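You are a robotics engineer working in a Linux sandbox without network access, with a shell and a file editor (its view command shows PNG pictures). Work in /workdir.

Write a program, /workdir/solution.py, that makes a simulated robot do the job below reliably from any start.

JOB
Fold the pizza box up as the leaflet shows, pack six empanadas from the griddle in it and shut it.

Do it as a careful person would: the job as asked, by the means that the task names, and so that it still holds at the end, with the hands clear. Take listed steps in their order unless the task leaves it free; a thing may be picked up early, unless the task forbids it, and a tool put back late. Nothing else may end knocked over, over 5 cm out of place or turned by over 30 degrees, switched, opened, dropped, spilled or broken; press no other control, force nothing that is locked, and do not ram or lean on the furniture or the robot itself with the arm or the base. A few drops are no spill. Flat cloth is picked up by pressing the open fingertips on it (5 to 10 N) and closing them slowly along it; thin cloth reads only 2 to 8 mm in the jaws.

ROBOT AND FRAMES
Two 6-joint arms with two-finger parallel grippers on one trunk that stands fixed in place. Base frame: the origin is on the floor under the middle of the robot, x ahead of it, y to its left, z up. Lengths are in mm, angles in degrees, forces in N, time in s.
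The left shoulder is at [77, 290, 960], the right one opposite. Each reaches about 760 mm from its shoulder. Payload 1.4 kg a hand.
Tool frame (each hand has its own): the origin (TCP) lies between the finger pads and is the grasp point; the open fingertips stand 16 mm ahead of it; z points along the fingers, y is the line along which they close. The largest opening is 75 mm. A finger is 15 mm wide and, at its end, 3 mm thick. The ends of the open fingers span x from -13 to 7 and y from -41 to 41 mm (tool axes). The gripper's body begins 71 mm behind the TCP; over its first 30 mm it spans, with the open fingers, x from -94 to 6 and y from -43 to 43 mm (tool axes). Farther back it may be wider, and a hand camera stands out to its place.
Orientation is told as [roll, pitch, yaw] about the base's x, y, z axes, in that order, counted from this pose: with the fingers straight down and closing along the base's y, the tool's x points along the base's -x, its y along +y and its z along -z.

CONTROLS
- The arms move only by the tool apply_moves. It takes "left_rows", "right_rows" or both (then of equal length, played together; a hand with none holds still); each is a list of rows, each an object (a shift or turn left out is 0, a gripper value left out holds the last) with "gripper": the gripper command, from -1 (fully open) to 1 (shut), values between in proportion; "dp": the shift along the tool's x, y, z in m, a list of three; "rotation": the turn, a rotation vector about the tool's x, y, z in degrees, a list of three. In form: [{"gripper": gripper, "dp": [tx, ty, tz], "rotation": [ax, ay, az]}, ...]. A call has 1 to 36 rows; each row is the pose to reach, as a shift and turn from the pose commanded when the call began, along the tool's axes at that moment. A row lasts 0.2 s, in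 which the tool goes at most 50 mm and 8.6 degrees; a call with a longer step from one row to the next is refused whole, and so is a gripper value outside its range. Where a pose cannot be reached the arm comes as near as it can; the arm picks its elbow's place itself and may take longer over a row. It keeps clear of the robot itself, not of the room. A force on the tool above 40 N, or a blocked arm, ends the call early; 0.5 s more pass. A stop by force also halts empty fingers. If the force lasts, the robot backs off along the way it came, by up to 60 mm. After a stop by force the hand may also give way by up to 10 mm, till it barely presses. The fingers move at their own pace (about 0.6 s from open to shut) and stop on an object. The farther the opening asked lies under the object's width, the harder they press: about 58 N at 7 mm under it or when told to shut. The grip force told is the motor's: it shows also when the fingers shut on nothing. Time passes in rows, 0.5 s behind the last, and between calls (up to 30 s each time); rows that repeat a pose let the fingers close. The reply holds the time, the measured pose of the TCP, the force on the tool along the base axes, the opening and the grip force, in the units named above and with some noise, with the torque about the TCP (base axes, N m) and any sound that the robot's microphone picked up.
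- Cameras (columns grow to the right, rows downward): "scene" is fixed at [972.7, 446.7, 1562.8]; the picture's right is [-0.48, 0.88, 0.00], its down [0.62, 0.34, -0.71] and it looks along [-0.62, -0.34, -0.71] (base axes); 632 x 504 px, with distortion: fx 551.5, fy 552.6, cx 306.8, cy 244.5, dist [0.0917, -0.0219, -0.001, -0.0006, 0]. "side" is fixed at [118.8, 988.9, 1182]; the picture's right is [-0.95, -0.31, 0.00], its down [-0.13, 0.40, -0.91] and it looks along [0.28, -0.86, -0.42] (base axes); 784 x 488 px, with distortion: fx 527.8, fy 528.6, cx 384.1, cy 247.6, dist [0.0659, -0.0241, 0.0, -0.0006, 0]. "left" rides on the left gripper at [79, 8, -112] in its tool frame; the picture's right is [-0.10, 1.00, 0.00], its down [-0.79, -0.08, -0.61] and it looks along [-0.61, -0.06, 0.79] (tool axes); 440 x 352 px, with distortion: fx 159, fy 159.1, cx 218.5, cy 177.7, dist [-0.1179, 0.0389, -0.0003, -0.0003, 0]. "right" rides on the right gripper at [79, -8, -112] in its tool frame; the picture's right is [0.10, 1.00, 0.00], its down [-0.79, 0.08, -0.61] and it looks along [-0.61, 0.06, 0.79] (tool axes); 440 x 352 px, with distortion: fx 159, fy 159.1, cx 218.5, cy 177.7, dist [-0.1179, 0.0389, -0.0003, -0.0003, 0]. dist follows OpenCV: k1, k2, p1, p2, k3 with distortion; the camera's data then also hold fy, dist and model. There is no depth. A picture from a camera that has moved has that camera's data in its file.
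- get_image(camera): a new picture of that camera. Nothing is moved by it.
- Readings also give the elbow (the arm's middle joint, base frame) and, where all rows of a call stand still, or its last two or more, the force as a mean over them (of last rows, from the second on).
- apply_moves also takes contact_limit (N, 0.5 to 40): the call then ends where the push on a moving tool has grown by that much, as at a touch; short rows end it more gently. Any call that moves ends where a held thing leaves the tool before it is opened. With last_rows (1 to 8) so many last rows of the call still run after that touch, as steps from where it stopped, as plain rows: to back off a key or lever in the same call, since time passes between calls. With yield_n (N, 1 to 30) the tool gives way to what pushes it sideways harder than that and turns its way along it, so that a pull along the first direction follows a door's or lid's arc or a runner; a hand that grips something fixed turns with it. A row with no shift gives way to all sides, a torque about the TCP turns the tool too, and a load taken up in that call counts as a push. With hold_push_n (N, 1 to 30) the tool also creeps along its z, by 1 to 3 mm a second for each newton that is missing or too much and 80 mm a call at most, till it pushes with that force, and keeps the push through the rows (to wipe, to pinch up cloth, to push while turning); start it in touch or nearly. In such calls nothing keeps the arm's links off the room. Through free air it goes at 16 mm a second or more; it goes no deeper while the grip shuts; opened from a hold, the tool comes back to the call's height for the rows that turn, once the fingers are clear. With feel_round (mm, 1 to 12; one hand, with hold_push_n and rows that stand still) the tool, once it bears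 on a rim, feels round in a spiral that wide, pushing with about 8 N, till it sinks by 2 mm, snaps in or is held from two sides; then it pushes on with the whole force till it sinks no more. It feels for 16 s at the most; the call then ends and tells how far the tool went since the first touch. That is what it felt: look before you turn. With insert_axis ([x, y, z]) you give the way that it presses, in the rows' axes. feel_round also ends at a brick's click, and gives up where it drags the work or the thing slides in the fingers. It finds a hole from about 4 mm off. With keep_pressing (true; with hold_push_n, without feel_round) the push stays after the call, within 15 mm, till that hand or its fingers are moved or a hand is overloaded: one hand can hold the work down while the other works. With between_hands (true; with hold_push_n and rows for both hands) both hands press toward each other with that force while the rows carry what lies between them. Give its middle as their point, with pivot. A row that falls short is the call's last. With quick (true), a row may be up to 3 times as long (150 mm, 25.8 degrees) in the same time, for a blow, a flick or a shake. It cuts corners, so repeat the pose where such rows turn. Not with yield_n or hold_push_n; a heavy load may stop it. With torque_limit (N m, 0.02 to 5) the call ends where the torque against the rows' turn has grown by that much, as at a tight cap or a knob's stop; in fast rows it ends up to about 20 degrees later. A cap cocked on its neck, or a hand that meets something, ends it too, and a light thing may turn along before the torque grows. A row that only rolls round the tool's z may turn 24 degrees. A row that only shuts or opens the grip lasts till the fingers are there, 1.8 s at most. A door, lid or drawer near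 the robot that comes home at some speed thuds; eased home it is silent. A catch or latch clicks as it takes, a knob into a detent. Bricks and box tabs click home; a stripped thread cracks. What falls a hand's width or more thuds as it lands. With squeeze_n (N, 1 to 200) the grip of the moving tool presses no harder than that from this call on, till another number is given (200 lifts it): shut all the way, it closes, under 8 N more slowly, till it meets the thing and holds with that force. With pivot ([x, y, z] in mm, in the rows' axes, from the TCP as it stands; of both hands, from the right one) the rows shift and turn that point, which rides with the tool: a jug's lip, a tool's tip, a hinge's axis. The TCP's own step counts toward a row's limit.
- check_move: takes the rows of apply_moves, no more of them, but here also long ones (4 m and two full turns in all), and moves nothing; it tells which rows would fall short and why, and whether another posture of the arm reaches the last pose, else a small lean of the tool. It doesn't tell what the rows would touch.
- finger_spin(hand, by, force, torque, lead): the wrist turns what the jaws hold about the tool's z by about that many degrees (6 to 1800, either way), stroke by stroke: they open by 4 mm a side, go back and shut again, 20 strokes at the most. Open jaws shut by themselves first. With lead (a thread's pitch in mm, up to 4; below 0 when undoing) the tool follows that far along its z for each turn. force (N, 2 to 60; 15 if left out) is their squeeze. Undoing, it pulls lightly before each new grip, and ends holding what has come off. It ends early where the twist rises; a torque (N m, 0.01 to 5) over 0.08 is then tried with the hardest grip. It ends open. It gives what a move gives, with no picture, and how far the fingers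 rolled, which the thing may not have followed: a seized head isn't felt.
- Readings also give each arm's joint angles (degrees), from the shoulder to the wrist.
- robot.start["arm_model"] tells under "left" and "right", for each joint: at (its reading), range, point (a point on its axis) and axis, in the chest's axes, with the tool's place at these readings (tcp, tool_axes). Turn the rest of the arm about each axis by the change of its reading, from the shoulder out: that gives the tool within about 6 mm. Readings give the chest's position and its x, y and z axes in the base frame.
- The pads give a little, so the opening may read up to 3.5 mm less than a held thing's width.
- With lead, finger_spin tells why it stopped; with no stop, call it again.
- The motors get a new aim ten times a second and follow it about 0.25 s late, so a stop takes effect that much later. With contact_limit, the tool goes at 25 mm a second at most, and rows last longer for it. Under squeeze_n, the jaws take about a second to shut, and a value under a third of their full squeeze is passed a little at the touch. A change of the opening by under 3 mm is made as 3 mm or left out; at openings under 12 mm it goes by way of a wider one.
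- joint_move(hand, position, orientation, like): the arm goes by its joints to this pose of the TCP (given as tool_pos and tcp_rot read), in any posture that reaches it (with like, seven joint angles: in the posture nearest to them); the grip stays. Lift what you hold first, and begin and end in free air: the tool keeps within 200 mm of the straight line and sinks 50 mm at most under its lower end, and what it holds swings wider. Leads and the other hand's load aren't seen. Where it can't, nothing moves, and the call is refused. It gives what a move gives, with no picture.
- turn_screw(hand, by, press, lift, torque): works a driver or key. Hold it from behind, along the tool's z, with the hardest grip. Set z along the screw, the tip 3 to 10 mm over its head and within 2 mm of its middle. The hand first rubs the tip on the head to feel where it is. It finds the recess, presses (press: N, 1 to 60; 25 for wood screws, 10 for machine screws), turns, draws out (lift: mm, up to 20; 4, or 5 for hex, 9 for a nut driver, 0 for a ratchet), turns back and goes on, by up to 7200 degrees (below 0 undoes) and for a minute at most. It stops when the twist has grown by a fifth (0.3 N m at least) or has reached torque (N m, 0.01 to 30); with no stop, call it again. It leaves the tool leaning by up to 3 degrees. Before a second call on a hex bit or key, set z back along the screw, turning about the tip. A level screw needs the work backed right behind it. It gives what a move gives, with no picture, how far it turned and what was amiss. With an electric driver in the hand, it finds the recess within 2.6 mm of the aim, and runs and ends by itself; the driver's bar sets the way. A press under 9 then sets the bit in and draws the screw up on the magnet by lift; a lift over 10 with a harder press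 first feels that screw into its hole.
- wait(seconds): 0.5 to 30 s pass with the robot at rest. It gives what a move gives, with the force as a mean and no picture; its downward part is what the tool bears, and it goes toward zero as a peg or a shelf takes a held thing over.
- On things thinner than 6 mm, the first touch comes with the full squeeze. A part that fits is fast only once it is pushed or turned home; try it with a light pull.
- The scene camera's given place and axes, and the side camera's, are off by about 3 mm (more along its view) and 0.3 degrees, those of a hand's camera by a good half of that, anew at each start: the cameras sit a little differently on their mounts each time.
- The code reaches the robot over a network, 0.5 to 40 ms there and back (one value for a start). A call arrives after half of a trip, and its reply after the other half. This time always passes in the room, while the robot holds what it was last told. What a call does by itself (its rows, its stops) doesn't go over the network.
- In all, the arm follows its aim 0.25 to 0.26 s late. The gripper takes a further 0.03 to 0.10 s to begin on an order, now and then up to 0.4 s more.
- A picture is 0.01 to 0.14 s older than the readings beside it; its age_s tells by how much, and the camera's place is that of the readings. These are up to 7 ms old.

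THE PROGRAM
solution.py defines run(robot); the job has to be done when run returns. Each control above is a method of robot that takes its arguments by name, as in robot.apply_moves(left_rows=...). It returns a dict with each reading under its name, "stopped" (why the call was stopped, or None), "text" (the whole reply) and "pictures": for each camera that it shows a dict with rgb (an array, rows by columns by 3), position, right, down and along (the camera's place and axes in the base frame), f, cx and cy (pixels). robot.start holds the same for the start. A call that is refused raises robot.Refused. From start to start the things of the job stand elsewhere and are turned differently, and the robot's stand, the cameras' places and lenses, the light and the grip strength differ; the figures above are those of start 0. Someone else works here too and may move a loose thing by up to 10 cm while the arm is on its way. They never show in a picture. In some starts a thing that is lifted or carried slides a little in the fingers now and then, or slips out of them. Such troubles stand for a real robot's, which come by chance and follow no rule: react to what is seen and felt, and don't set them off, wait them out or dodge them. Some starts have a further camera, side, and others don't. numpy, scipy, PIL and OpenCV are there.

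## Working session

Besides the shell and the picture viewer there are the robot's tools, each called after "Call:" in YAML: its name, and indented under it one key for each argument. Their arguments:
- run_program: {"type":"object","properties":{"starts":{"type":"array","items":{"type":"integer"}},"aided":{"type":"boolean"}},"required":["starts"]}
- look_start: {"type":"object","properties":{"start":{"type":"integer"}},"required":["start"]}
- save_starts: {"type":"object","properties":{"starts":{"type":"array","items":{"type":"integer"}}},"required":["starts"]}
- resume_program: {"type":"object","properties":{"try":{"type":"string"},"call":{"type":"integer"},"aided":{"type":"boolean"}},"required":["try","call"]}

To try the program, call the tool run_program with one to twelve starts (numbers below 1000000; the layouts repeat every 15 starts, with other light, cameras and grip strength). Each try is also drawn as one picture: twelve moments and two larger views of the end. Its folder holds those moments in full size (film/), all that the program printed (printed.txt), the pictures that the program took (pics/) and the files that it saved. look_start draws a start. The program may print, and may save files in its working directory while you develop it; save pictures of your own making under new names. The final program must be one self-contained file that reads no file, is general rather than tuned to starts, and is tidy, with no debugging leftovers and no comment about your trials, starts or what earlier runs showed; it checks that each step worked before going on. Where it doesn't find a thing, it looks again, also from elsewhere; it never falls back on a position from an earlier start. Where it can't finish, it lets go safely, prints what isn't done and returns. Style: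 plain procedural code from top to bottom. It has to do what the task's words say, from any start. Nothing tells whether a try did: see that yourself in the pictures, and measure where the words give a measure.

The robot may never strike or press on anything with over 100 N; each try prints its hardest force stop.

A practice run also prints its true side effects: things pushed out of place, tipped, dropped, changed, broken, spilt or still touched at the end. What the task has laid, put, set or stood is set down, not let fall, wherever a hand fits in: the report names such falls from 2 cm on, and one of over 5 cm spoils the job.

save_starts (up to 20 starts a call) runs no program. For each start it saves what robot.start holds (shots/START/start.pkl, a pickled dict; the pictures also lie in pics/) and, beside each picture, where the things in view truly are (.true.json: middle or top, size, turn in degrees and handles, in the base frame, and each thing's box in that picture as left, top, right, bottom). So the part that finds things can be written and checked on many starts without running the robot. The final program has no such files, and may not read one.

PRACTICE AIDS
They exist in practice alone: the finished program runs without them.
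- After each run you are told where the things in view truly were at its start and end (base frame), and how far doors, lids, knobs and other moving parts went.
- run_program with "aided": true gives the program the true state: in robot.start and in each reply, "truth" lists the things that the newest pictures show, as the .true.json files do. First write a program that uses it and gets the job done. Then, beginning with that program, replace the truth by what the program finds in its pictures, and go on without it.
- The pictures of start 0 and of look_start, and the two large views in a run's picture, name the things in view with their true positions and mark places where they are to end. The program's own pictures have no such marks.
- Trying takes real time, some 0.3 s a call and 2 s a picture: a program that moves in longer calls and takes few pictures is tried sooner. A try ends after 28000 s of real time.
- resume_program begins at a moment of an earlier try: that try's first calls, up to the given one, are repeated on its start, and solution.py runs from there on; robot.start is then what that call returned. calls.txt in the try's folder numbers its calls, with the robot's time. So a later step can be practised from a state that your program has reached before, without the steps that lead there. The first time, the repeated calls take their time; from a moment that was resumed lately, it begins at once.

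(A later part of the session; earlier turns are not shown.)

Call:
run_program:
  starts: [0,1,2,3,5,7,9,11,13,14]
  aided: true

```text
start 0: the program ran to its end; ended at 536 s after 281 calls; force stops 0; side effects: wj box front is still touched; wj box inner is still touched; picture: runs/106_start0/film.png
truly, at the start (base frame, mm): pizza box middle [303.0, 180.0, 741.0], turned -2.0 degrees; empanada middle [557.0, -196.0, 757.0], turned -5.0 degrees; pizza box inside top [303.0, 182.0, 743.0], turned -2.0 degrees; empanada middle [454.0, -190.0, 757.0], turned 3.0 degrees; empanada middle [352.0, -185.0, 757.0], turned -8.0 degrees; empanada middle [356.0, -107.0, 757.0], turned 1.0 degrees; empanada middle [459.0, -112.0, 757.0], turned -6.0 degrees; empanada middle [562.0, -118.0, 757.0], turned 2.0 degrees; sponge middle [210.0, -540.0, 836.0], turned 0.0 degrees; pizza box front wall middle [299.0, 53.0, 741.0], turned to -0.0 degrees (shut 90.0, open 0.0); pizza box wall top middle [298.0, 24.0, 741.0], turned to -0.0 degrees (shut 90.0, open 0.0); pastry ball middle [280.0, -670.0, 836.0], turned 41.0 degrees; pastry ball middle [210.0, -670.0, 836.0], turned 83.0 degrees; pizza box right side middle [430.0, 176.0, 741.0], turned to 0.0 degrees (shut 90.0, open 0.0); pizza box inner wall middle [297.0, -5.0, 741.0], turned to 0.0 degrees (shut 90.0, open 0.0); pizza box right front ear middle [426.0, 49.0, 741.0], turned to -0.0 degrees (shut 90.0, open 0.0)
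truly, at the end (base frame, mm): pizza box middle [380.0, 217.0, 743.0], turned 4.0 degrees; empanada middle [557.0, -196.0, 757.0], turned -5.0 degrees; pizza box inside top [380.0, 219.0, 744.0], turned 4.0 degrees; empanada middle [454.0, -190.0, 757.0], turned 3.0 degrees; empanada middle [352.0, -185.0, 757.0], turned -8.0 degrees; empanada middle [356.0, -107.0, 757.0], turned 1.0 degrees; empanada middle [459.0, -112.0, 757.0], turned -6.0 degrees; empanada middle [562.0, -118.0, 757.0], turned 2.0 degrees; pizza box left front ear middle [314.0, 113.0, 768.0], turned to 89.6 degrees (shut 90.0, open 0.0); pizza box front wall middle [387.0, 115.0, 767.0], turned to 90.0 degrees (shut 90.0, open 0.0); pizza box inner wall middle [387.0, 122.0, 770.0], turned to 109.9 degrees (shut 90.0, open 0.0); pizza box wall top middle [387.0, 118.0, 794.0], turned to 70.2 degrees (shut 90.0, open 0.0); pizza box right front ear middle [460.0, 124.0, 768.0], turned to 89.6 degrees (shut 90.0, open 0.0); pizza box left side middle [278.0, 209.0, 768.0], turned to 88.3 degrees (shut 90.0, open 0.0); pizza box right side middle [482.0, 224.0, 768.0], turned to 88.3 degrees (shut 90.0, open 0.0); pizza box leaflet middle [632.0, 195.0, 873.0], turned -90.0 degrees
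truly, parts that move: pizza box front wall turns from 90 (shut) to 0 (open) degrees: -0 at the start, -0 to 91.2 on the way, 90 at the end; pizza box wall top turns from 90 (shut) to 0 (open) degrees: -0 at the start, -0 to 70.2 on the way, 70.2 at the end; pizza box right side turns from 90 (shut) to 0 (open) degrees: 0 at the start, 0 to 136.1 on the way, 88.3 at the end; pizza box inner wall turns from 90 (shut) to 0 (open) degrees: 0 at the start, 0 to 122.3 on the way, 109.9 at the end; pizza box right front ear turns from 90 (shut) to 0 (open) degrees: -0 at the start, -2.4 to 153.5 on the way, 89.6 at the end; pizza box left side turns from 90 (shut) to 0 (open) degrees: 0 at the start, 0 to 135 on the way, 88.3 at the end; pizza box back wall turns from 90 (shut) to 0 (open) degrees: -0 at the start, -2.9 to 0.5 on the way, 0 at the end; pizza box right back ear turns from 90 (shut) to 0 (open) degrees: 0 at the start, -2.5 to 164.9 on the way, 94.2 at the end
FAILED the tabs did not click home

start 1: the program ran to its end; ended at 317 s after 184 calls; force stops 0; side effects: none; picture: runs/106_start1/film.png
truly, at the start (base frame, mm): pizza box middle [460.0, 87.0, 741.0], turned 2.0 degrees; empanada middle [479.0, -252.0, 757.0], turned -151.0 degrees; pizza box inside top [460.0, 88.0, 743.0], turned 2.0 degrees; empanada middle [510.0, -324.0, 757.0], turned -160.0 degrees; empanada middle [384.0, -292.0, 757.0], turned -159.0 degrees; empanada middle [415.0, -364.0, 757.0], turned -152.0 degrees; empanada middle [574.0, -211.0, 757.0], turned -162.0 degrees; empanada middle [605.0, -283.0, 757.0], turned -153.0 degrees; sponge middle [310.0, -640.0, 836.0], turned 0.0 degrees; kitchen scale middle [70.0, -700.0, 829.0], turned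 180.0 degrees; pastry ball middle [310.0, -770.0, 836.0], turned 83.0 degrees; pizza box left front ear middle [336.0, -44.0, 741.0], turned to -0.0 degrees (shut 90.0, open 0.0); pizza box left side middle [333.0, 83.0, 741.0], turned to 0.0 degrees (shut 90.0, open 0.0); pestle middle [190.0, -850.0, 890.0], turned 0.0 degrees; pastry ball middle [380.0, -770.0, 836.0], turned 41.0 degrees; pizza box front wall middle [463.0, -40.0, 741.0], turned to -0.0 degrees (shut 90.0, open 0.0)
truly, at the end (base frame, mm): pizza box middle [360.0, 211.0, 742.0], turned 2.0 degrees; empanada middle [479.0, -252.0, 757.0], turned -151.0 degrees; pizza box inside top [360.0, 213.0, 743.0], turned 2.0 degrees; empanada middle [510.0, -324.0, 757.0], turned -160.0 degrees; empanada middle [384.0, -292.0, 757.0], turned -159.0 degrees; empanada middle [415.0, -364.0, 757.0], turned -152.0 degrees; empanada middle [574.0, -211.0, 757.0], turned -162.0 degrees; empanada middle [605.0, -283.0, 757.0], turned -153.0 degrees; pizza box back wall middle [356.0, 339.0, 742.0], turned to -0.0 degrees (shut 90.0, open 0.0); pizza box right back ear middle [463.0, 342.0, 766.0], turned to -1.2 degrees (shut 90.0, open 0.0); pizza box lid middle [352.0, 461.0, 741.0], turned to 0.0 degrees (shut 90.0, open 0.0); pizza box left back ear middle [229.0, 334.0, 742.0], turned to 0.0 degrees (shut 90.0, open 0.0); pizza box right lid wing middle [469.0, 468.0, 742.0], turned to 0.1 degrees (shut 90.0, open 0.0); pizza box left lid wing middle [235.0, 460.0, 742.0], turned to 0.1 degrees (shut 90.0, open 0.0); pizza box right side middle [466.0, 215.0, 767.0], turned to 79.8 degrees (shut 90.0, open 0.0); pizza box left side middle [233.0, 207.0, 741.0], turned to -0.0 degrees (shut 90.0, open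 0.0)
truly, parts that move: pizza box left front ear turns from 90 (shut) to 0 (open) degrees: -0 at the start, -0 to -0 on the way, -0 at the end; pizza box left side turns from 90 (shut) to 0 (open) degrees: 0 at the start, 0 to 0 on the way, -0 at the end; pizza box front wall turns from 90 (shut) to 0 (open) degrees: -0 at the start, -0 to 0.1 on the way, 0 at the end; pizza box wall top turns from 90 (shut) to 0 (open) degrees: -0 at the start, -0 to -0 on the way, 0 at the end; pizza box inner wall turns from 90 (shut) to 0 (open) degrees: 0 at the start, 0 to 0 on the way, 0 at the end; pizza box left back ear turns from 90 (shut) to 0 (open) degrees: 0 at the start, 0 to 0.1 on the way, 0 at the end; pizza box back wall turns from 90 (shut) to 0 (open) degrees: -0 at the start, -0.2 to -0 on the way, -0 at the end; pizza box right side turns from 90 (shut) to 0 (open) degrees: 0 at the start, 0 to 135.9 on the way, 79.8 at the end
FAILED the box could not be slid to its place

start 2: the program ran to its end; ended at 455 s after 238 calls; force stops 0; side effects: wj box front is still touched; wj box inner is still touched; picture: runs/106_start2/film.png
truly, at the start (base frame, mm): pizza box middle [396.0, 88.0, 741.0], turned 26.0 degrees; empanada middle [447.0, -205.0, 757.0], turned 10.0 degrees; pizza box inside top [395.0, 90.0, 743.0], turned 26.0 degrees; empanada middle [454.0, -283.0, 757.0], turned 3.0 degrees; empanada middle [242.0, -224.0, 757.0], turned 9.0 degrees; empanada middle [345.0, -214.0, 757.0], turned 2.0 degrees; empanada middle [351.0, -292.0, 757.0], turned 11.0 degrees; empanada middle [249.0, -301.0, 757.0], turned 0.0 degrees; pizza box left side middle [282.0, 31.0, 741.0], turned to 0.0 degrees (shut 90.0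, open 0.0); griddle middle [348.0, -255.0, 745.0], turned -85.0 degrees; pizza box left front ear middle [339.0, -83.0, 741.0], turned to -0.0 degrees (shut 90.0, open 0.0); pizza box left back ear middle [226.0, 145.0, 741.0], turned to 0.0 degrees (shut 90.0, open 0.0); pizza box front wall middle [453.0, -26.0, 741.0], turned to -0.0 degrees (shut 90.0, open 0.0); pizza box wall top middle [465.0, -52.0, 741.0], turned to -0.0 degrees (shut 90.0, open 0.0); pizza box back wall middle [339.0, 202.0, 741.0], turned to -0.0 degrees (shut 90.0, open 0.0); pizza box inner wall middle [478.0, -77.0, 741.0], turned to 0.0 degrees (shut 90.0, open 0.0)
truly, at the end (base frame, mm): pizza box middle [390.0, 215.0, 744.0], turned 7.0 degrees; empanada middle [447.0, -205.0, 757.0], turned 10.0 degrees; pizza box inside top [390.0, 216.0, 746.0], turned 7.0 degrees; empanada middle [454.0, -283.0, 757.0], turned 3.0 degrees; empanada middle [242.0, -224.0, 757.0], turned 9.0 degrees; empanada middle [345.0, -214.0, 757.0], turned 2.0 degrees; empanada middle [351.0, -292.0, 757.0], turned 11.0 degrees; empanada middle [249.0, -301.0, 757.0], turned 0.0 degrees; pizza box left front ear middle [329.0, 108.0, 768.0], turned to 89.9 degrees (shut 90.0, open 0.0); pizza box front wall middle [402.0, 113.0, 767.0], turned to 90.4 degrees (shut 90.0, open 0.0); pizza box inner wall middle [402.0, 119.0, 771.0], turned to 119.0 degrees (shut 90.0, open 0.0); pizza box wall top middle [402.0, 116.0, 794.0], turned to 60.6 degrees (shut 90.0, open 0.0); pizza box right front ear middle [475.0, 126.0, 768.0], turned to 89.9 degrees (shut 90.0, open 0.0); pizza box left side middle [288.0, 202.0, 770.0], turned to 88.0 degrees (shut 90.0, open 0.0); pizza box right side middle [492.0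, 227.0, 770.0], turned to 88.0 degrees (shut 90.0, open 0.0); pizza box left back ear middle [305.0, 299.0, 773.0], turned to 97.3 degrees (shut 90.0, open 0.0)
truly, parts that move: pizza box left side turns from 90 (shut) to 0 (open) degrees: 0 at the start, 0 to 135.5 on the way, 88 at the end; pizza box left front ear turns from 90 (shut) to 0 (open) degrees: -0 at the start, -1.6 to 156.6 on the way, 89.9 at the end; pizza box left back ear turns from 90 (shut) to 0 (open) degrees: 0 at the start, -1.7 to 171.2 on the way, 97.3 at the end; pizza box front wall turns from 90 (shut) to 0 (open) degrees: -0 at the start, -0.3 to 91.2 on the way, 90.4 at the end; pizza box wall top turns from 90 (shut) to 0 (open) degrees: -0 at the start, -0 to 64.3 on the way, 60.6 at the end; pizza box back wall turns from 90 (shut) to 0 (open) degrees: -0 at the start, -2.9 to 0.4 on the way, 0 at the end; pizza box inner wall turns from 90 (shut) to 0 (open) degrees: 0 at the start, 0 to 119 on the way, 119 at the end; pizza box right side turns from 90 (shut) to 0 (open) degrees: 0 at the start, 0 to 136.6 on the way, 88 at the end
FAILED the tabs did not click home

start 3: the program ran to its end; ended at 638 s after 339 calls; force stops 1, the hardest at 40 N; side effects: wj box inner is still touched; wj box right side is still touched; picture: runs/106_start3/film.png
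truly, at the start (base frame, mm): pizza box middle [389.0, 212.0, 741.0], turned -5.0 degrees; empanada middle [567.0, -209.0, 757.0], turned -8.0 degrees; pizza box inside top [389.0, 213.0, 743.0], turned -5.0 degrees; empanada middle [574.0, -132.0, 757.0], turned -1.0 degrees; empanada middle [369.0, -112.0, 757.0], turned -2.0 degrees; empanada middle [472.0, -122.0, 757.0], turned -9.0 degrees; empanada middle [464.0, -199.0, 757.0], turned 0.0 degrees; empanada middle [362.0, -189.0, 757.0], turned -11.0 degrees; griddle middle [468.0, -162.0, 745.0], turned -96.0 degrees; pizza box left front ear middle [251.0, 97.0, 741.0], turned to -0.0 degrees (shut 90.0, open 0.0); pizza box wall top middle [374.0, 56.0, 741.0], turned to -0.0 degrees (shut 90.0, open 0.0); pizza box front wall middle [377.0, 85.0, 741.0], turned to -0.0 degrees (shut 90.0, open 0.0); sponge middle [310.0, -540.0, 836.0], turned 0.0 degrees; pizza box inner wall middle [372.0, 28.0, 741.0], turned to 0.0 degrees (shut 90.0, open 0.0); pizza box left side middle [262.0, 224.0, 741.0], turned to 0.0 degrees (shut 90.0, open 0.0); pizza box right front ear middle [504.0, 73.0, 741.0], turned to -0.0 degrees (shut 90.0, open 0.0)
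truly, at the end (base frame, mm): pizza box middle [399.0, 216.0, 742.0], turned 3.0 degrees; empanada middle [567.0, -209.0, 757.0], turned -8.0 degrees; pizza box inside top [399.0, 217.0, 743.0], turned 3.0 degrees; empanada middle [574.0, -132.0, 757.0], turned -1.0 degrees; empanada middle [369.0, -112.0, 757.0], turned -2.0 degrees; empanada middle [472.0, -122.0, 757.0], turned -9.0 degrees; empanada middle [464.0, -199.0, 757.0], turned 0.0 degrees; empanada middle [362.0, -189.0, 757.0], turned -11.0 degrees; pizza box wall top middle [405.0, 118.0, 793.0], turned to 88.4 degrees (shut 90.0, open 0.0); pizza box right back ear middle [466.0, 315.0, 767.0], turned to 95.6 degrees (shut 90.0, open 0.0); pizza box inner wall middle [403.0, 147.0, 790.0], turned to 6.2 degrees (shut 90.0, open 0.0); pizza box front wall middle [405.0, 114.0, 767.0], turned to 90.6 degrees (shut 90.0, open 0.0); pizza box left front ear middle [331.0, 121.0, 767.0], turned to 104.6 degrees (shut 90.0, open 0.0); pizza box right side middle [500.0, 221.0, 767.0], turned to 90.9 degrees (shut 90.0, open 0.0); pizza box right front ear middle [476.0, 124.0, 767.0], turned to 94.1 degrees (shut 90.0, open 0.0); pizza box back wall middle [392.0, 343.0, 742.0], turned to -0.0 degrees (shut 90.0, open 0.0)
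truly, parts that move: pizza box left front ear turns from 90 (shut) to 0 (open) degrees: -0 at the start, -1.9 to 167 on the way, 104.6 at the end; pizza box wall top turns from 90 (shut) to 0 (open) degrees: -0 at the start, -0 to 89 on the way, 88.4 at the end; pizza box front wall turns from 90 (shut) to 0 (open) degrees: -0 at the start, -0 to 91.7 on the way, 90.6 at the end; pizza box inner wall turns from 90 (shut) to 0 (open) degrees: 0 at the start, 0 to 13.5 on the way, 6.2 at the end; pizza box left side turns from 90 (shut) to 0 (open) degrees: 0 at the start, 0 to 135.3 on the way, 80.4 at the end; pizza box right front ear turns from 90 (shut) to 0 (open) degrees: -0 at the start, -2.2 to 151.8 on the way, 94.1 at the end; pizza box right side turns from 90 (shut) to 0 (open) degrees: 0 at the start, 0 to 136 on the way, 90.9 at the end; pizza box back wall turns from 90 (shut) to 0 (open) degrees: -0 at the start, -2.9 to 0.5 on the way, -0 at the end
FAILED stopped in row 5 (right hand): the arm was blocked; the commanded pose is now the measured one

start 5: the program ran to its end; ended at 1521 s after 739 calls; force stops 0; side effects: wj empanada2 broken; picture: runs/106_start5/film.png
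truly, at the start (base frame, mm): pizza box middle [398.0, 165.0, 741.0], turned -4.0 degrees; empanada middle [352.0, -120.0, 757.0], turned 154.0 degrees; pizza box inside top [398.0, 167.0, 743.0], turned -4.0 degrees; empanada middle [507.0, -276.0, 757.0], turned 160.0 degrees; empanada middle [446.0, -163.0, 757.0], turned 162.0 degrees; empanada middle [539.0, -205.0, 757.0], turned 151.0 degrees; empanada middle [413.0, -234.0, 757.0], turned 153.0 degrees; empanada middle [320.0, -191.0, 757.0], turned 161.0 degrees; pizza box left front ear middle [261.0, 48.0, 741.0], turned to -0.0 degrees (shut 90.0, open 0.0); pizza box front wall middle [388.0, 38.0, 741.0], turned to -0.0 degrees (shut 90.0, open 0.0); pizza box left side middle [271.0, 175.0, 741.0], turned to 0.0 degrees (shut 90.0, open 0.0); pizza box wall top middle [385.0, 9.0, 741.0], turned to -0.0 degrees (shut 90.0, open 0.0); pizza box inner wall middle [383.0, -19.0, 741.0], turned to -0.0 degrees (shut 90.0, open 0.0); griddle middle [430.0, -197.0, 745.0], turned 66.0 degrees; pizza box right front ear middle [514.0, 28.0, 741.0], turned to -0.0 degrees (shut 90.0, open 0.0); pizza box left back ear middle [281.0, 301.0, 741.0], turned to 0.0 degrees (shut 90.0, open 0.0)
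truly, at the end (base frame, mm): pizza box middle [387.0, 58.0, 741.0], turned 3.0 degrees; empanada middle [347.0, 5.0, 756.0], turned -179.0 degrees; pizza box inside top [387.0, 60.0, 743.0], turned 3.0 degrees; empanada middle [344.0, 53.0, 756.0], turned -178.0 degrees; empanada middle [341.0, 107.0, 756.0], turned -180.0 degrees; empanada middle [436.0, 13.0, 756.0], turned -178.0 degrees; empanada middle [430.0, 65.0, 756.0], turned 180.0 degrees; empanada middle [540.0, -205.0, 757.0], turned 151.0 degrees; griddle middle [430.0, -196.0, 745.0], turned 65.0 degrees; pizza box right front ear middle [465.0, -36.0, 767.0], turned to 89.6 degrees (shut 90.0, open 0.0); pizza box front wall middle [393.0, -44.0, 767.0], turned to 89.5 degrees (shut 90.0, open 0.0); pizza box wall top middle [393.0, -40.0, 793.0], turned to 83.2 degrees (shut 90.0, open 0.0); pizza box inner wall middle [393.0, -37.0, 768.0], turned to 95.9 degrees (shut 90.0, open 0.0); pizza box lid flap middle [365.0, 414.0, 759.0], turned to 57.9 degrees (shut 90.0, open 0.0); pizza box left lid wing middle [276.0, 304.0, 762.0], turned to 93.7 degrees (shut 90.0, open 0.0); pizza box left front ear middle [320.0, -45.0, 768.0], turned to 89.6 degrees (shut 90.0, open 0.0)
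truly, parts that move: pizza box left front ear turns from 90 (shut) to 0 (open) degrees: -0 at the start, -3.7 to 152.9 on the way, 89.6 at the end; pizza box front wall turns from 90 (shut) to 0 (open) degrees: -0 at the start, -0 to 90.9 on the way, 89.5 at the end; pizza box left side turns from 90 (shut) to 0 (open) degrees: 0 at the start, 0 to 137 on the way, 88.8 at the end; pizza box wall top turns from 90 (shut) to 0 (open) degrees: -0 at the start, -0 to 97.8 on the way, 83.2 at the end; pizza box inner wall turns from 90 (shut) to 0 (open) degrees: -0 at the start, -0 to 110.3 on the way, 95.9 at the end; pizza box right front ear turns from 90 (shut) to 0 (open) degrees: -0 at the start, -2.1 to 154.4 on the way, 89.6 at the end; pizza box left back ear turns from 90 (shut) to 0 (open) degrees: 0 at the start, -3.7 to 167.3 on the way, 94 at the end; pizza box right side turns from 90 (shut) to 0 (open) degrees: 0 at the start, 0 to 135.9 on the way, 89.7 at the end
FAILED not all six empanadas are in the box

start 7: the program ran to its end; ended at 945 s after 536 calls; force stops 0; side effects: none; picture: runs/106_start7/film.png
truly, at the start (base frame, mm): pizza box middle [421.0, 233.0, 741.0], turned -3.0 degrees; empanada middle [461.0, -321.0, 757.0], turned 119.0 degrees; pizza box inside top [422.0, 235.0, 743.0], turned -3.0 degrees; empanada middle [375.0, -134.0, 757.0], turned 120.0 degrees; empanada middle [445.0, -101.0, 757.0], turned 113.0 degrees; empanada middle [532.0, -288.0, 757.0], turned 110.0 degrees; empanada middle [489.0, -195.0, 757.0], turned 121.0 degrees; empanada middle [418.0, -228.0, 757.0], turned 112.0 degrees; griddle middle [455.0, -211.0, 745.0], turned 25.0 degrees; pizza box left front ear middle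 [287.0, 113.0, 741.0], turned to -0.0 degrees (shut 90.0, open 0.0); pizza box wall top middle [412.0, 77.0, 741.0], turned to -0.0 degrees (shut 90.0, open 0.0); pizza box front wall middle [414.0, 106.0, 741.0], turned to -0.0 degrees (shut 90.0, open 0.0); pizza box inner wall middle [410.0, 49.0, 741.0], turned to -0.0 degrees (shut 90.0, open 0.0); pizza box left side middle [295.0, 241.0, 741.0], turned to 0.0 degrees (shut 90.0, open 0.0); sponge middle [310.0, -540.0, 836.0], turned 0.0 degrees; pizza box right front ear middle [541.0, 98.0, 741.0], turned to -0.0 degrees (shut 90.0, open 0.0)
truly, at the end (base frame, mm): pizza box middle [399.0, 75.0, 742.0], turned 2.0 degrees; empanada middle [461.0, -321.0, 757.0], turned 119.0 degrees; pizza box inside top [399.0, 76.0, 743.0], turned 2.0 degrees; empanada middle [375.0, -134.0, 757.0], turned 120.0 degrees; empanada middle [445.0, -101.0, 757.0], turned 113.0 degrees; empanada middle [532.0, -288.0, 757.0], turned 110.0 degrees; empanada middle [489.0, -195.0, 757.0], turned 121.0 degrees; empanada middle [418.0, -228.0, 757.0], turned 112.0 degrees; pizza box right lid wing middle [508.0, 331.0, 742.0], turned to 2.6 degrees (shut 90.0, open 0.0); pizza box lid middle [391.0, 324.0, 741.0], turned to 0.0 degrees (shut 90.0, open 0.0); pizza box right back ear middle [469.0, 173.0, 767.0], turned to 94.9 degrees (shut 90.0, open 0.0); sponge middle [310.0, -540.0, 836.0], turned 0.0 degrees; pizza box lid flap middle [387.0, 441.0, 742.0], turned to 0.3 degrees (shut 90.0, open 0.0); pizza box back wall middle [395.0, 202.0, 742.0], turned to -0.0 degrees (shut 90.0, open 0.0); pizza box left lid wing middle [274.0, 324.0, 742.0], turned to 0.2 degrees (shut 90.0, open 0.0); pizza box left back ear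 middle [322.0, 167.0, 768.0], turned to 96.4 degrees (shut 90.0, open 0.0)
truly, parts that move: pizza box left front ear turns from 90 (shut) to 0 (open) degrees: -0 at the start, -1.2 to 154.8 on the way, 89.6 at the end; pizza box wall top turns from 90 (shut) to 0 (open) degrees: -0 at the start, -0 to 81.4 on the way, 81.4 at the end; pizza box front wall turns from 90 (shut) to 0 (open) degrees: -0 at the start, -0 to 91.5 on the way, 89.5 at the end; pizza box inner wall turns from 90 (shut) to 0 (open) degrees: -0 at the start, -0 to 122.3 on the way, 97.7 at the end; pizza box left side turns from 90 (shut) to 0 (open) degrees: 0 at the start, 0 to 135.5 on the way, 88.8 at the end; pizza box right front ear turns from 90 (shut) to 0 (open) degrees: -0 at the start, -1.4 to 152.5 on the way, 89.6 at the end; pizza box back wall turns from 90 (shut) to 0 (open) degrees: -0 at the start, -2.9 to 1 on the way, -0 at the end; pizza box right side turns from 90 (shut) to 0 (open) degrees: 0 at the start, 0 to 135.4 on the way, 89.6 at the end
FAILED the right lid wing does not stay up

start 9: the program ran to its end; ended at 1140 s after 599 calls; force stops 0; side effects: none; picture: runs/106_start9/film.png
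truly, at the start (base frame, mm): pizza box middle [411.0, 106.0, 741.0], turned -20.0 degrees; empanada middle [531.0, -257.0, 757.0], turned 174.0 degrees; pizza box inside top [412.0, 108.0, 743.0], turned -20.0 degrees; empanada middle [634.0, -263.0, 757.0], turned -179.0 degrees; empanada middle [428.0, -252.0, 757.0], turned -178.0 degrees; empanada middle [432.0, -174.0, 757.0], turned 175.0 degrees; empanada middle [535.0, -180.0, 757.0], turned -177.0 degrees; empanada middle [638.0, -185.0, 757.0], turned 172.0 degrees; sponge middle [310.0, -590.0, 836.0], turned 0.0 degrees; pastry ball middle [310.0, -720.0, 836.0], turned 83.0 degrees; pizza box left front ear middle [248.0, 31.0, 741.0], turned to -0.0 degrees (shut 90.0, open 0.0); pastry ball middle [380.0, -720.0, 836.0], turned 41.0 degrees; pizza box left side middle [292.0, 151.0, 741.0], turned to 0.0 degrees (shut 90.0, open 0.0); pizza box front wall middle [367.0, -13.0, 741.0], turned to -0.0 degrees (shut 90.0, open 0.0); pizza box wall top middle [357.0, -40.0, 741.0], turned to -0.0 degrees (shut 90.0, open 0.0); pizza box inner wall middle [347.0, -67.0, 741.0], turned to 0.0 degrees (shut 90.0, open 0.0)
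truly, at the end (base frame, mm): pizza box middle [390.0, 58.0, 741.0], turned 4.0 degrees; empanada middle [352.0, 7.0, 756.0], turned -176.0 degrees; pizza box inside top [390.0, 60.0, 743.0], turned 4.0 degrees; empanada middle [349.0, 57.0, 756.0], turned -175.0 degrees; empanada middle [344.0, 109.0, 756.0], turned -178.0 degrees; empanada middle [444.0, 14.0, 756.0], turned -175.0 degrees; empanada middle [439.0, 63.0, 756.0], turned -175.0 degrees; empanada middle [433.0, 116.0, 756.0], turned -178.0 degrees; pizza box wall top middle [397.0, -40.0, 793.0], turned to 88.8 degrees (shut 90.0, open 0.0); pizza box front wall middle [397.0, -44.0, 767.0], turned to 89.4 degrees (shut 90.0, open 0.0); pizza box inner wall middle [397.0, -36.0, 768.0], turned to 90.4 degrees (shut 90.0, open 0.0); pizza box lid flap middle [397.0, -33.0, 765.0], turned to 87.9 degrees (shut 90.0, open 0.0); pizza box right front ear middle [469.0, -35.0, 767.0], turned to 89.6 degrees (shut 90.0, open 0.0); griddle middle [533.0, -218.0, 745.0], turned 87.0 degrees; pizza box lid middle [390.0, 63.0, 789.0], turned to 92.3 degrees (shut 90.0, open 0.0); pizza box left lid wing middle [294.0, 54.0, 769.0], turned to 91.4 degrees (shut 90.0, open 0.0)
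truly, parts that move: pizza box left front ear turns from 90 (shut) to 0 (open) degrees: -0 at the start, -4.1 to 154.5 on the way, 89.6 at the end; pizza box left side turns from 90 (shut) to 0 (open) degrees: 0 at the start, 0 to 137.3 on the way, 89.1 at the end; pizza box front wall turns from 90 (shut) to 0 (open) degrees: -0 at the start, -0 to 91 on the way, 89.4 at the end; pizza box wall top turns from 90 (shut) to 0 (open) degrees: -0 at the start, -0 to 96.4 on the way, 88.8 at the end; pizza box inner wall turns from 90 (shut) to 0 (open) degrees: 0 at the start, 0 to 110.1 on the way, 90.4 at the end; pizza box left back ear turns from 90 (shut) to 0 (open) degrees: 0 at the start, -4.3 to 167 on the way, 89.7 at the end; pizza box right side turns from 90 (shut) to 0 (open) degrees: 0 at the start, 0 to 136.3 on the way, 89.7 at the end; pizza box back wall turns from 90 (shut) to 0 (open) degrees: -0 at the start, -3 to 90.5 on the way, 89.7 at the end

start 11: the program ran to its end; ended at 468 s after 239 calls; force stops 1, the hardest at 40 N; side effects: wj box roll is still touched; picture: runs/106_start11/film.png
truly, at the start (base frame, mm): pizza box middle [351.0, 110.0, 741.0], turned 27.0 degrees; empanada middle [409.0, -199.0, 757.0], turned 169.0 degrees; pizza box inside top [351.0, 112.0, 743.0], turned 27.0 degrees; empanada middle [507.0, -228.0, 757.0], turned 158.0 degrees; empanada middle [288.0, -244.0, 757.0], turned 168.0 degrees; empanada middle [386.0, -273.0, 757.0], turned 160.0 degrees; empanada middle [310.0, -169.0, 757.0], turned 161.0 degrees; empanada middle [485.0, -303.0, 757.0], turned 167.0 degrees; griddle middle [398.0, -234.0, 745.0], turned 73.0 degrees; pizza box left side middle [238.0,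 52.0, 741.0], turned to 0.0 degrees (shut 90.0, open 0.0); pizza box left front ear middle [297.0, -62.0, 741.0], turned to -0.0 degrees (shut 90.0, open 0.0); pizza box left back ear middle [180.0, 164.0, 741.0], turned to 0.0 degrees (shut 90.0, open 0.0); pizza box front wall middle [410.0, -3.0, 741.0], turned to -0.0 degrees (shut 90.0, open 0.0); pizza box inner wall middle [436.0, -54.0, 741.0], turned to 0.0 degrees (shut 90.0, open 0.0); pizza box wall top middle [423.0, -29.0, 741.0], turned to -0.0 degrees (shut 90.0, open 0.0); pizza box back wall middle [293.0, 223.0, 741.0], turned to -0.0 degrees (shut 90.0, open 0.0)
truly, at the end (base frame, mm): pizza box middle [394.0, 219.0, 742.0], turned 6.0 degrees; empanada middle [409.0, -199.0, 757.0], turned 169.0 degrees; pizza box inside top [394.0, 220.0, 743.0], turned 6.0 degrees; empanada middle [507.0, -228.0, 757.0], turned 158.0 degrees; empanada middle [288.0, -244.0, 757.0], turned 168.0 degrees; empanada middle [386.0, -273.0, 757.0], turned 160.0 degrees; empanada middle [310.0, -169.0, 757.0], turned 161.0 degrees; empanada middle [485.0, -303.0, 757.0], turned 167.0 degrees; pizza box left front ear middle [333.0, 113.0, 768.0], turned to 89.6 degrees (shut 90.0, open 0.0); pizza box front wall middle [405.0, 117.0, 767.0], turned to 89.8 degrees (shut 90.0, open 0.0); pizza box inner wall middle [405.0, 124.0, 770.0], turned to 108.9 degrees (shut 90.0, open 0.0); pizza box right front ear middle [477.0, 129.0, 767.0], turned to 89.6 degrees (shut 90.0, open 0.0); pizza box wall top middle [405.0, 121.0, 794.0], turned to 69.6 degrees (shut 90.0, open 0.0); pizza box right side middle [495.0, 230.0, 767.0], turned to 90.6 degrees (shut 90.0, open 0.0); pizza box left side middle [293.0, 207.0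, 767.0], turned to 88.3 degrees (shut 90.0, open 0.0); pizza box leaflet middle [647.0, 167.0, 873.0], turned -88.0 degrees
truly, parts that move: pizza box left side turns from 90 (shut) to 0 (open) degrees: 0 at the start, 0 to 136.9 on the way, 88.3 at the end; pizza box left front ear turns from 90 (shut) to 0 (open) degrees: -0 at the start, -3.1 to 155.2 on the way, 89.6 at the end; pizza box left back ear turns from 90 (shut) to 0 (open) degrees: 0 at the start, -3.1 to 168.4 on the way, 96.2 at the end; pizza box front wall turns from 90 (shut) to 0 (open) degrees: -0 at the start, -0 to 90.8 on the way, 89.8 at the end; pizza box inner wall turns from 90 (shut) to 0 (open) degrees: 0 at the start, 0 to 109.6 on the way, 108.9 at the end; pizza box wall top turns from 90 (shut) to 0 (open) degrees: -0 at the start, -0 to 98.1 on the way, 69.6 at the end; pizza box back wall turns from 90 (shut) to 0 (open) degrees: -0 at the start, -2.9 to 0.7 on the way, 0 at the end; pizza box right side turns from 90 (shut) to 0 (open) degrees: 0 at the start, 0 to 135.8 on the way, 90.6 at the end
FAILED stopped in row 3 (left hand): the force on the tool passed its limit at 40 N (the readings are from

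start 13: the program ran to its end; ended at 1602 s after 949 calls; force stops 0; side effects: none; picture: runs/106_start13/film.png
truly, at the start (base frame, mm): pizza box middle [534.0, 131.0, 741.0], turned 20.0 degrees; empanada middle [402.0, -288.0, 757.0], turned -3.0 degrees; pizza box inside top [533.0, 133.0, 743.0], turned 20.0 degrees; empanada middle [505.0, -285.0, 757.0], turned 7.0 degrees; empanada middle [503.0, -207.0, 757.0], turned -2.0 degrees; empanada middle [606.0, -205.0, 757.0], turned 6.0 degrees; empanada middle [608.0, -283.0, 757.0], turned -1.0 degrees; empanada middle [400.0, -210.0, 757.0], turned 6.0 degrees; pizza box left side middle [414.0, 87.0, 741.0], turned to 0.0 degrees (shut 90.0, open 0.0); griddle middle [504.0, -248.0, 745.0], turned -88.0 degrees; pizza box left back ear middle [370.0, 205.0, 741.0], turned to 0.0 degrees (shut 90.0, open 0.0); pizza box left front ear middle [459.0, -33.0, 741.0], turned to -0.0 degrees (shut 90.0, open 0.0); pizza box left lid wing middle [336.0, 327.0, 741.0], turned to 0.0 degrees (shut 90.0, open 0.0); pizza box back wall middle [489.0, 250.0, 741.0], turned to -0.0 degrees (shut 90.0, open 0.0); pizza box front wall middle [578.0, 12.0, 741.0], turned to -0.0 degrees (shut 90.0, open 0.0); pizza box wall top middle [588.0, -15.0, 741.0], turned to -0.0 degrees (shut 90.0, open 0.0)
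truly, at the end (base frame, mm): pizza box middle [383.0, 57.0, 741.0], turned 3.0 degrees; empanada middle [340.0, 5.0, 756.0], turned 8.0 degrees; pizza box inside top [383.0, 58.0, 743.0], turned 3.0 degrees; empanada middle [337.0, 56.0, 756.0], turned 6.0 degrees; empanada middle [338.0, 110.0, 756.0], turned 5.0 degrees; empanada middle [433.0, 14.0, 756.0], turned 5.0 degrees; empanada middle [429.0, 61.0, 756.0], turned 5.0 degrees; empanada middle [430.0, 114.0, 756.0], turned 5.0 degrees; pizza box wall top middle [387.0, -42.0, 793.0], turned to 86.2 degrees (shut 90.0, open 0.0); pizza box front wall middle [387.0, -45.0, 767.0], turned to 89.4 degrees (shut 90.0, open 0.0); pizza box inner wall middle [387.0, -38.0, 768.0], turned to 93.0 degrees (shut 90.0, open 0.0); pizza box lid flap middle [387.0, -34.0, 765.0], turned to 86.2 degrees (shut 90.0, open 0.0); pizza box right front ear middle [460.0, -38.0, 767.0], turned to 89.6 degrees (shut 90.0, open 0.0); griddle middle [504.0, -248.0, 745.0], turned -88.0 degrees; pizza box lid middle [383.0, 63.0, 789.0], turned to 93.7 degrees (shut 90.0, open 0.0); pizza box left side middle [281.0, 52.0, 767.0], turned to 89.9 degrees (shut 90.0, open 0.0)
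truly, parts that move: pizza box left side turns from 90 (shut) to 0 (open) degrees: 0 at the start, 0 to 137.6 on the way, 89.9 at the end; pizza box left back ear turns from 90 (shut) to 0 (open) degrees: 0 at the start, -4.6 to 166.9 on the way, 90 at the end; pizza box left front ear turns from 90 (shut) to 0 (open) degrees: -0 at the start, -4.5 to 153.6 on the way, 89.6 at the end; pizza box left lid wing turns from 90 (shut) to 0 (open) degrees: 0 at the start, 0 to 159.4 on the way, 93.1 at the end; pizza box back wall turns from 90 (shut) to 0 (open) degrees: -0 at the start, -2.9 to 90.5 on the way, 88.3 at the end; pizza box front wall turns from 90 (shut) to 0 (open) degrees: -0 at the start, -0 to 90.8 on the way, 89.4 at the end; pizza box wall top turns from 90 (shut) to 0 (open) degrees: -0 at the start, -0 to 98.4 on the way, 86.2 at the end; pizza box inner wall turns from 90 (shut) to 0 (open) degrees: -0 at the start, -0 to 110.4 on the way, 93 at the end

start 14: the program ran to its end; ended at 582 s after 303 calls; force stops 1, the hardest at 40 N; side effects: wj box front is still touched; wj box inner is still touched; picture: runs/106_start14/film.png
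truly, at the start (base frame, mm): pizza box middle [398.0, 209.0, 741.0], turned 14.0 degrees; empanada middle [624.0, -249.0, 757.0], turned -19.0 degrees; pizza box inside top [398.0, 211.0, 743.0], turned 14.0 degrees; empanada middle [549.0, -144.0, 757.0], turned -20.0 degrees; empanada middle [526.0, -219.0, 757.0], turned -11.0 degrees; empanada middle [647.0, -175.0, 757.0], turned -12.0 degrees; empanada middle [428.0, -188.0, 757.0], turned -22.0 degrees; empanada middle [451.0, -114.0, 757.0], turned -13.0 degrees; pizza box left front ear middle [306.0, 55.0, 741.0], turned to -0.0 degrees (shut 90.0, open 0.0); pizza box left side middle [275.0, 178.0, 741.0], turned to 0.0 degrees (shut 90.0, open 0.0); pizza box front wall middle [429.0, 86.0, 741.0], turned to -0.0 degrees (shut 90.0, open 0.0); pizza box wall top middle [436.0, 58.0, 741.0], turned to -0.0 degrees (shut 90.0, open 0.0); pizza box inner wall middle [443.0, 30.0, 741.0], turned to -0.0 degrees (shut 90.0, open 0.0); griddle middle [537.0, -183.0, 745.0], turned -107.0 degrees; pizza box left back ear middle [244.0, 301.0, 741.0], turned to 0.0 degrees (shut 90.0, open 0.0); sponge middle [310.0, -540.0, 836.0], turned 0.0 degrees
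truly, at the end (base frame, mm): pizza box middle [392.0, 208.0, 742.0], turned 7.0 degrees; empanada middle [624.0, -249.0, 757.0], turned -19.0 degrees; pizza box inside top [392.0, 209.0, 744.0], turned 7.0 degrees; empanada middle [549.0, -144.0, 757.0], turned -20.0 degrees; empanada middle [526.0, -219.0, 757.0], turned -11.0 degrees; empanada middle [647.0, -175.0, 757.0], turned -12.0 degrees; empanada middle [428.0, -188.0, 757.0], turned -22.0 degrees; empanada middle [451.0, -114.0, 757.0], turned -13.0 degrees; pizza box left front ear middle [332.0, 101.0, 768.0], turned to 89.6 degrees (shut 90.0, open 0.0); pizza box front wall middle [405.0, 107.0, 767.0], turned to 89.9 degrees (shut 90.0, open 0.0); pizza box inner wall middle [404.0, 113.0, 770.0], turned to 108.8 degrees (shut 90.0, open 0.0); pizza box wall top middle [405.0, 110.0, 794.0], turned to 71.4 degrees (shut 90.0, open 0.0); pizza box right front ear middle [477.0, 119.0, 768.0], turned to 89.6 degrees (shut 90.0, open 0.0); pizza box left side middle [291.0, 195.0, 768.0], turned to 88.4 degrees (shut 90.0, open 0.0); pizza box right side middle [494.0, 220.0, 768.0], turned to 88.4 degrees (shut 90.0, open 0.0); pizza box left back ear middle [307.0, 294.0, 769.0], turned to 94.2 degrees (shut 90.0, open 0.0)
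truly, parts that move: pizza box left front ear turns from 90 (shut) to 0 (open) degrees: -0 at the start, -1.9 to 156.1 on the way, 89.6 at the end; pizza box left side turns from 90 (shut) to 0 (open) degrees: 0 at the start, 0 to 135.8 on the way, 88.4 at the end; pizza box front wall turns from 90 (shut) to 0 (open) degrees: -0 at the start, -0 to 91.3 on the way, 89.9 at the end; pizza box wall top turns from 90 (shut) to 0 (open) degrees: -0 at the start, -0 to 71.4 on the way, 71.4 at the end; pizza box inner wall turns from 90 (shut) to 0 (open) degrees: -0 at the start, -0 to 122 on the way, 108.8 at the end; pizza box left back ear turns from 90 (shut) to 0 (open) degrees: 0 at the start, -1.9 to 165.8 on the way, 94.2 at the end; pizza box right side turns from 90 (shut) to 0 (open) degrees: 0 at the start, 0 to 136.3 on the way, 88.4 at the end; pizza box back wall turns from 90 (shut) to 0 (open) degrees: -0 at the start, -2.9 to 0.6 on the way, 0 at the end
FAILED the tabs did not click home
```

```bash
cd /workdir; for s in 0 2 11 14 5 7 9 13; do echo "## $s"; awk '/== lock_front/{f=1} f&&/MARK|END/{exit} f' runs/106_start$s/log.txt | grep -v '^\.' | sed 's/^[0-9]* [a-z_\/]*://; s/box=([^)]*)//' | cut -c1-110 | head -$([ $s = 0 ] && echo 40 || echo 17); done
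```

```text
## 0
== lock_front 
1223 r[-32,-99,33][-32,-51,35] F[7,20,-4] w48/1 WT=60 IW=64 RFE=95 LS=86 LFE=94
1224 r[-32,-101,19][-32,-60,17] F[-3,-3,-10] w41/2  FW=90 WT=52 IW=88 RFE=90 LFE=92 stopped in row 5 (right ha
603 
603 LFE=93
1224 r[-37,-100,9][-37,-59,8] F[-2,0,-7] w41/1 WT=51 IW=90 LFE=92
1226 r[-38,-98,7][-38,-66,6] F[-4,-8,-14] w32/7  WT=50 IW=103 RFE=92
1229 r[-35,-99,10][-35,-68,9] F[-43,-107,-3] w32/6  RFE=90 stopped in row 1 (right hand): the held thing left 
603 
603  LS=87
1229 r[-33,-96,10][-33,-88,10] F[-2,-7,-1] w8/48  WT=58 IW=122 LS=88 LFE=90
1262 l[79,73,106][119,73,106] F[-1,-1,1] w40/0  WT=59 IW=121
== seat_tabs 
1242 l[83,-93,54] F[5,-2,-3] w0/44 
1244 l[82,-89,49] F[7,-1,-22] w0/44 IW=120
1247 r[-31,-94,10][-31,-70,11] F[-2,-6,1] w24/1  WT=53 RS=88 IW=113
1252 r[-31,-91,10][-31,-82,10] F[-3,-8,0] w8/58  WT=58 IW=122
1247 r[-30,-97,10][-31,-73,11] F[-1,-3,1] w24/1  WT=54 IW=114
1252 r[-30,-92,10][-31,-84,10] F[-3,-6,0] w8/58  WT=58 IW=122
1247 r[-30,-98,10][-30,-74,11] F[-2,-5,0] w24/0  WT=53 IW=114
1252 r[-30,-93,10][-30,-85,11] F[-1,-3,0] w8/58  FW=91 WT=57 IW=122
1253 l[81,-92,91] F[-2,0,1] w0/44  FW=90 WT=58
1242 l[84,-92,55] F[0,0,-4] w0/44 
1244 l[83,-90,49] F[7,-1,-22] w0/43 
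1247 r[-29,-99,10][-30,-75,11] F[-2,-4,0] w24/1  WT=53 IW=114
1252 r[-30,-94,10][-30,-86,10] F[-1,-3,0] w8/58  FW=91 WT=57 IW=122
1247 r[-29,-99,10][-30,-75,11] F[-1,-2,0] w24/1  FW=90 WT=53 IW=113
1252 r[-29,-94,10][-30,-86,10] F[-2,-3,0] w8/58  FW=91 WT=57 IW=122
1247 r[-29,-99,10][-29,-75,11] F[-1,-3,0] w24/1  FW=90 WT=52 IW=114
1252 r[-29,-94,10][-29,-86,11] F[-3,-6,0] w8/58  WT=57 IW=122
1253 l[82,-92,92] F[2,-1,2] w0/44  WT=58
1242 l[84,-96,54] F[0,0,-3] w0/44 IW=121
1244 l[84,-93,48] F[-4,2,-22] w0/44 
1247 r[-29,-100,11][-29,-76,12] F[-4,-8,0] w24/0  WT=52 IW=114
1252 r[-29,-96,11][-30,-88,11] F[-3,-6,0] w8/58  FW=91 WT=57 IW=122
1247 r[-29,-102,11][-29,-77,12] F[-4,-8,0] w24/1  FW=90 WT=53 IW=114
1252 r[-29,-96,11][-29,-87,11] F[-3,-7,0] w8/58  FW=91 WT=57 IW=122
1247 r[-29,-102,11][-30,-78,12] F[-3,-7,0] w24/2  FW=90 WT=53 IW=115
1252 r[-29,-97,11][-29,-88,11] F[-5,-10,-1] w8/58  FW=91 WT=57 IW=122
1253 l[83,-96,91] F[-4,0,1] w0/44 FW=90 WT=58
## 2
== lock_front 
1223 r[-32,-97,38][-32,-49,39] F[4,10,-6] w48/1 LS=86 LFE=96 WT=60 IW=58 RFE=96
1224 r[-33,-99,15][-33,-58,14] F[0,5,-8] w41/2  LS=87 LFE=93 FW=90 WT=61 IW=80 RFE=90 stopped in row 6 (right 
603  LFE=92
603 LFE=93 IW=81
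1224 r[-37,-98,7][-37,-58,6] F[-2,1,-6] w41/2 LFE=92 WT=60 IW=82
1226 r[-37,-97,6][-38,-65,5] F[-4,-5,-13] w32/7  WT=57 IW=97 RFE=92
1229 r[-34,-93,8][-34,-84,8] F[-6,-10,-1] w9/57  LS=88 LFE=90 WT=63 IW=116 RFE=90
1262 l[79,72,105][119,72,106] F[4,-1,3] w40/0  WT=64
== seat_tabs 
1242 l[81,-93,52] F[-1,1,-3] w0/43 
1244 l[78,-90,44] F[4,-1,-20] w0/43 
1253 l[81,-94,92] F[-1,1,1] w0/42 
1242 l[82,-90,52] F[0,0,-3] w0/43 
1244 l[78,-88,45] F[-5,3,-21] w0/43 
1253 l[80,-91,90] F[1,0,2] w0/43 
1242 l[80,-95,49] F[1,0,-2] w0/43 
## 11
== lock_front 
1223 r[-38,-99,29][-39,-51,30] F[2,8,-4] w48/1 LS=92 LFE=94 IW=25 WT=98 RFE=92
1224 r[-43,-100,9][-43,-59,7] F[-2,-1,-8] w41/2  LS=91 LFE=93 FW=90 IW=46
1226 r[-41,-100,10][-41,-68,9] F[-3,-5,-16] w32/7  LFE=92 IW=57 stopped in row 4 (right hand): the held thing 
603 RS=91
603 
1226 r[-43,-99,7][-43,-67,6] F[0,1,-15] w32/7 
1229 r[-39,-98,10][-39,-89,10] F[0,-2,-3] w9/47  LS=88 LFE=90 IW=110 WT=71 RFE=90
1262 l[80,73,105][120,73,106] F[-2,0,1] w40/0 
== seat_tabs 
1242 l[83,-93,56] F[5,-2,-4] w0/41  IW=109
1244 l[82,-88,50] F[0,0,-23] w0/41 
1247 r[-33,-99,9][-33,-75,10] F[2,1,0] w24/0  WT=70 stopped in row 3 (left hand): the force on the tool passed
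!! seat_tabs stopped in row 3 (left hand): the force on the tool passed its limit at 40 N (the readings are fr
!!!! stopped in row 3 (left hand): the force on the tool passed its limit at 40 N (the readings are from after
## 14
== lock_front 
1223 r[-29,-97,37][-29,-49,38] F[4,9,-5] w48/2 LFE=95 LS=86 WT=59 IW=60 RFE=96
1224 r[-38,-98,8][-38,-57,7] F[2,8,-6] w42/8 LFE=91 LS=85 FW=89 WT=46 IW=92 RFE=90
1226 r[-38,-97,6][-38,-63,6] F[-1,0,-13] w34/10  LFE=92 LS=86 FW=90 IW=104
1229 r[-34,-96,9][-34,-87,9] F[-4,-8,-1] w8/48  LFE=90 LS=88 WT=58 IW=122
1262 l[80,72,107][120,72,107] F[-1,0,1] w40/0  IW=121
== seat_tabs 
1242 l[84,-92,50] F[-13,4,-4] w0/37  WT=59
1244 l[85,-88,47] F[4,-1,-22] w0/37 
1247 r[-31,-94,10][-31,-69,11] F[-3,-7,1] w24/0  FW=89 WT=53 IW=112 RS=88
1252 r[-31,-90,10][-31,-82,10] F[0,-1,1] w8/50  FW=90 WT=58 IW=121 LBE=94
1247 r[-30,-98,10][-31,-74,11] F[-2,-5,0] w25/1  WT=54 IW=114
1252 r[-30,-93,10][-31,-84,10] F[-3,-5,0] w8/50  WT=58 IW=121
1247 r[-30,-98,10][-30,-74,11] F[-2,-4,0] w25/0  WT=53 IW=114
1252 r[-30,-93,10][-31,-85,10] F[-3,-4,0] w8/50  WT=58 IW=121
1253 l[82,-91,91] F[11,-3,3] w0/37  WT=59
1242 l[85,-91,55] F[-6,2,-5] w0/37 
## 5
== lock_front 
1223 r[-31,-98,35][-31,-50,37] F[7,16,-5] w48/1 LFE=94 LS=90 WT=87 IW=32 RFE=94
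1224 r[-33,-101,16][-33,-57,14] F[-5,-3,-9] w44/1  LFE=92 FW=90 WT=97 IW=41 RFE=92 stopped in row 6 (right han
603 IW=43
603  LFE=91
1224 r[-36,-99,8][-36,-58,7] F[-2,2,-7] w41/3 WT=98 IW=45 RFE=91
1226 r[-37,-98,8][-37,-65,7] F[-3,-4,-14] w32/6  IW=55
1229 r[-34,-99,10][-34,-66,9] F[-55,-96,-2] w32/5  IW=56 stopped in row 1 (right hand): the held thing left th
603 LFE=90
603 
1229 r[-34,-95,9][-34,-87,9] F[1,1,-1] w9/54  LS=88 WT=70 IW=110 RFE=90
1262 l[80,74,106][120,74,106] F[2,-1,2] w40/0  WT=71 IW=109
== seat_tabs 
1242 l[84,-91,55] F[9,-4,-3] w0/41 
1244 l[83,-89,50] F[8,-2,-22] w0/40 
1247 r[-30,-102,9][-30,-78,10] F[3,4,0] w24/1  WT=70 RS=90
1252 r[-30,-93,9][-30,-85,9] F[2,3,1] w8/54  IW=110
## 7
== lock_front 
1223 r[-31,-97,34][-31,-49,36] F[6,16,-4] w48/2 LFE=94 WT=54 IW=69 LS=85 RFE=96
1224 r[-36,-100,12][-37,-56,11] F[-2,2,-8] w44/2  LFE=91 WT=47 FW=89 IW=89 RFE=90 stopped in row 5 (right hand
603  LFE=90 IW=93
603  LFE=91
1224 r[-39,-98,9][-39,-57,8] F[-3,0,-7] w41/2  LS=86
1226 r[-37,-100,11][-37,-67,10] F[-5,-7,-15] w32/1  LFE=90 IW=106 stopped in row 3 (right hand): the held thin
603  WT=46 FW=90 IW=109
603 LFE=91 WT=45 IW=108
1226 r[-39,-96,7][-39,-65,6] F[-1,1,-14] w32/6 
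1229 r[-34,-95,10][-34,-87,10] F[0,-3,-1] w8/55  LFE=90 WT=57 FW=91 IW=122 LS=88
1262 l[79,72,107][119,71,107] F[5,-1,2] w40/0  WT=58 FW=90 IW=121
== seat_tabs 
1242 l[82,-93,51] F[1,0,-3] w0/42 
1244 l[83,-89,49] F[-15,5,-24] w0/42 
1247 r[-30,-92,11][-30,-67,12] F[1,-2,1] w25/1  WT=51 FW=89 IW=111 RS=88
1252 r[-30,-89,10][-30,-81,11] F[-1,-2,1] w8/56  WT=58 FW=90 IW=122
## 9
== lock_front 
1223 r[-37,-97,29][-38,-49,31] F[6,15,-3] w48/1 LFE=93 LS=89 FW=90 WT=88 IW=37 RFE=92
1224 r[-40,-100,12][-40,-57,11] F[2,7,-8] w43/2  LFE=90 LS=90 FW=89 WT=96 IW=46 RFE=90 stopped in row 7 (right
603  IW=49
603 FW=88 WT=94 IW=54
1224 r[-43,-101,8][-44,-59,7] F[1,5,-7] w42/0 IW=53
1226 r[-43,-96,6][-44,-63,5] F[0,-1,-14] w33/7  FW=90 WT=96 IW=57
1229 r[-38,-96,10][-38,-87,11] F[-1,-4,-3] w9/42  LS=88 WT=70 IW=110
1262 l[80,72,105][120,72,106] F[4,-1,3] w40/0 
== seat_tabs 
1242 l[82,-92,52] F[2,-1,-3] w0/46 
1244 l[80,-88,45] F[0,1,-21] w0/45 
1253 l[81,-92,91] F[-10,3,0] w0/46 
1242 l[82,-89,51] F[-3,1,-3] w0/46 
1244 l[81,-86,46] F[1,0,-21] w0/46 
1247 r[-31,-98,11][-32,-75,12] F[0,-2,0] w24/1  IW=109
1252 r[-31,-90,11][-32,-81,11] F[0,-1,0] w9/60  WT=72 IW=108
## 13
== lock_front 
1223 r[-36,-99,30][-37,-51,31] F[4,12,-4] w48/1 LS=92 LFE=94 WT=98 IW=24 RFE=93
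1224 r[-39,-100,9][-40,-59,7] F[-3,-1,-7] w41/2 LFE=93 IW=46 RFE=92
1226 r[-37,-100,11][-37,-69,9] F[-2,-2,-15] w32/7  LFE=92 FW=90 IW=55 stopped in row 4 (right hand): the held 
603 LS=91
603 
1226 r[-39,-99,7][-40,-67,6] F[-1,0,-14] w32/6 
1229 r[-36,-97,11][-36,-89,11] F[0,-1,-3] w9/40  LS=88 LFE=90 WT=70 IW=110 RFE=90
1262 l[79,74,108][119,74,109] F[6,-2,2] w40/0 
== seat_tabs 
1242 l[84,-92,55] F[-8,2,-5] w0/40 
1244 l[83,-89,50] F[-6,2,-23] w0/41  WT=71
1247 r[-31,-101,11][-31,-77,11] F[0,-1,0] w24/1  WT=70 IW=109
1252 r[-31,-92,11][-32,-84,11] F[0,-2,0] w9/54  WT=71 IW=110
1247 r[-32,-104,11][-32,-80,11] F[0,-2,-1] w24/0  WT=70 IW=108 RS=90
1252 r[-31,-93,11][-31,-85,11] F[0,-2,0] w9/54  IW=110
1247 r[-32,-102,9][-32,-78,10] F[0,-1,0] w24/0  IW=109
```

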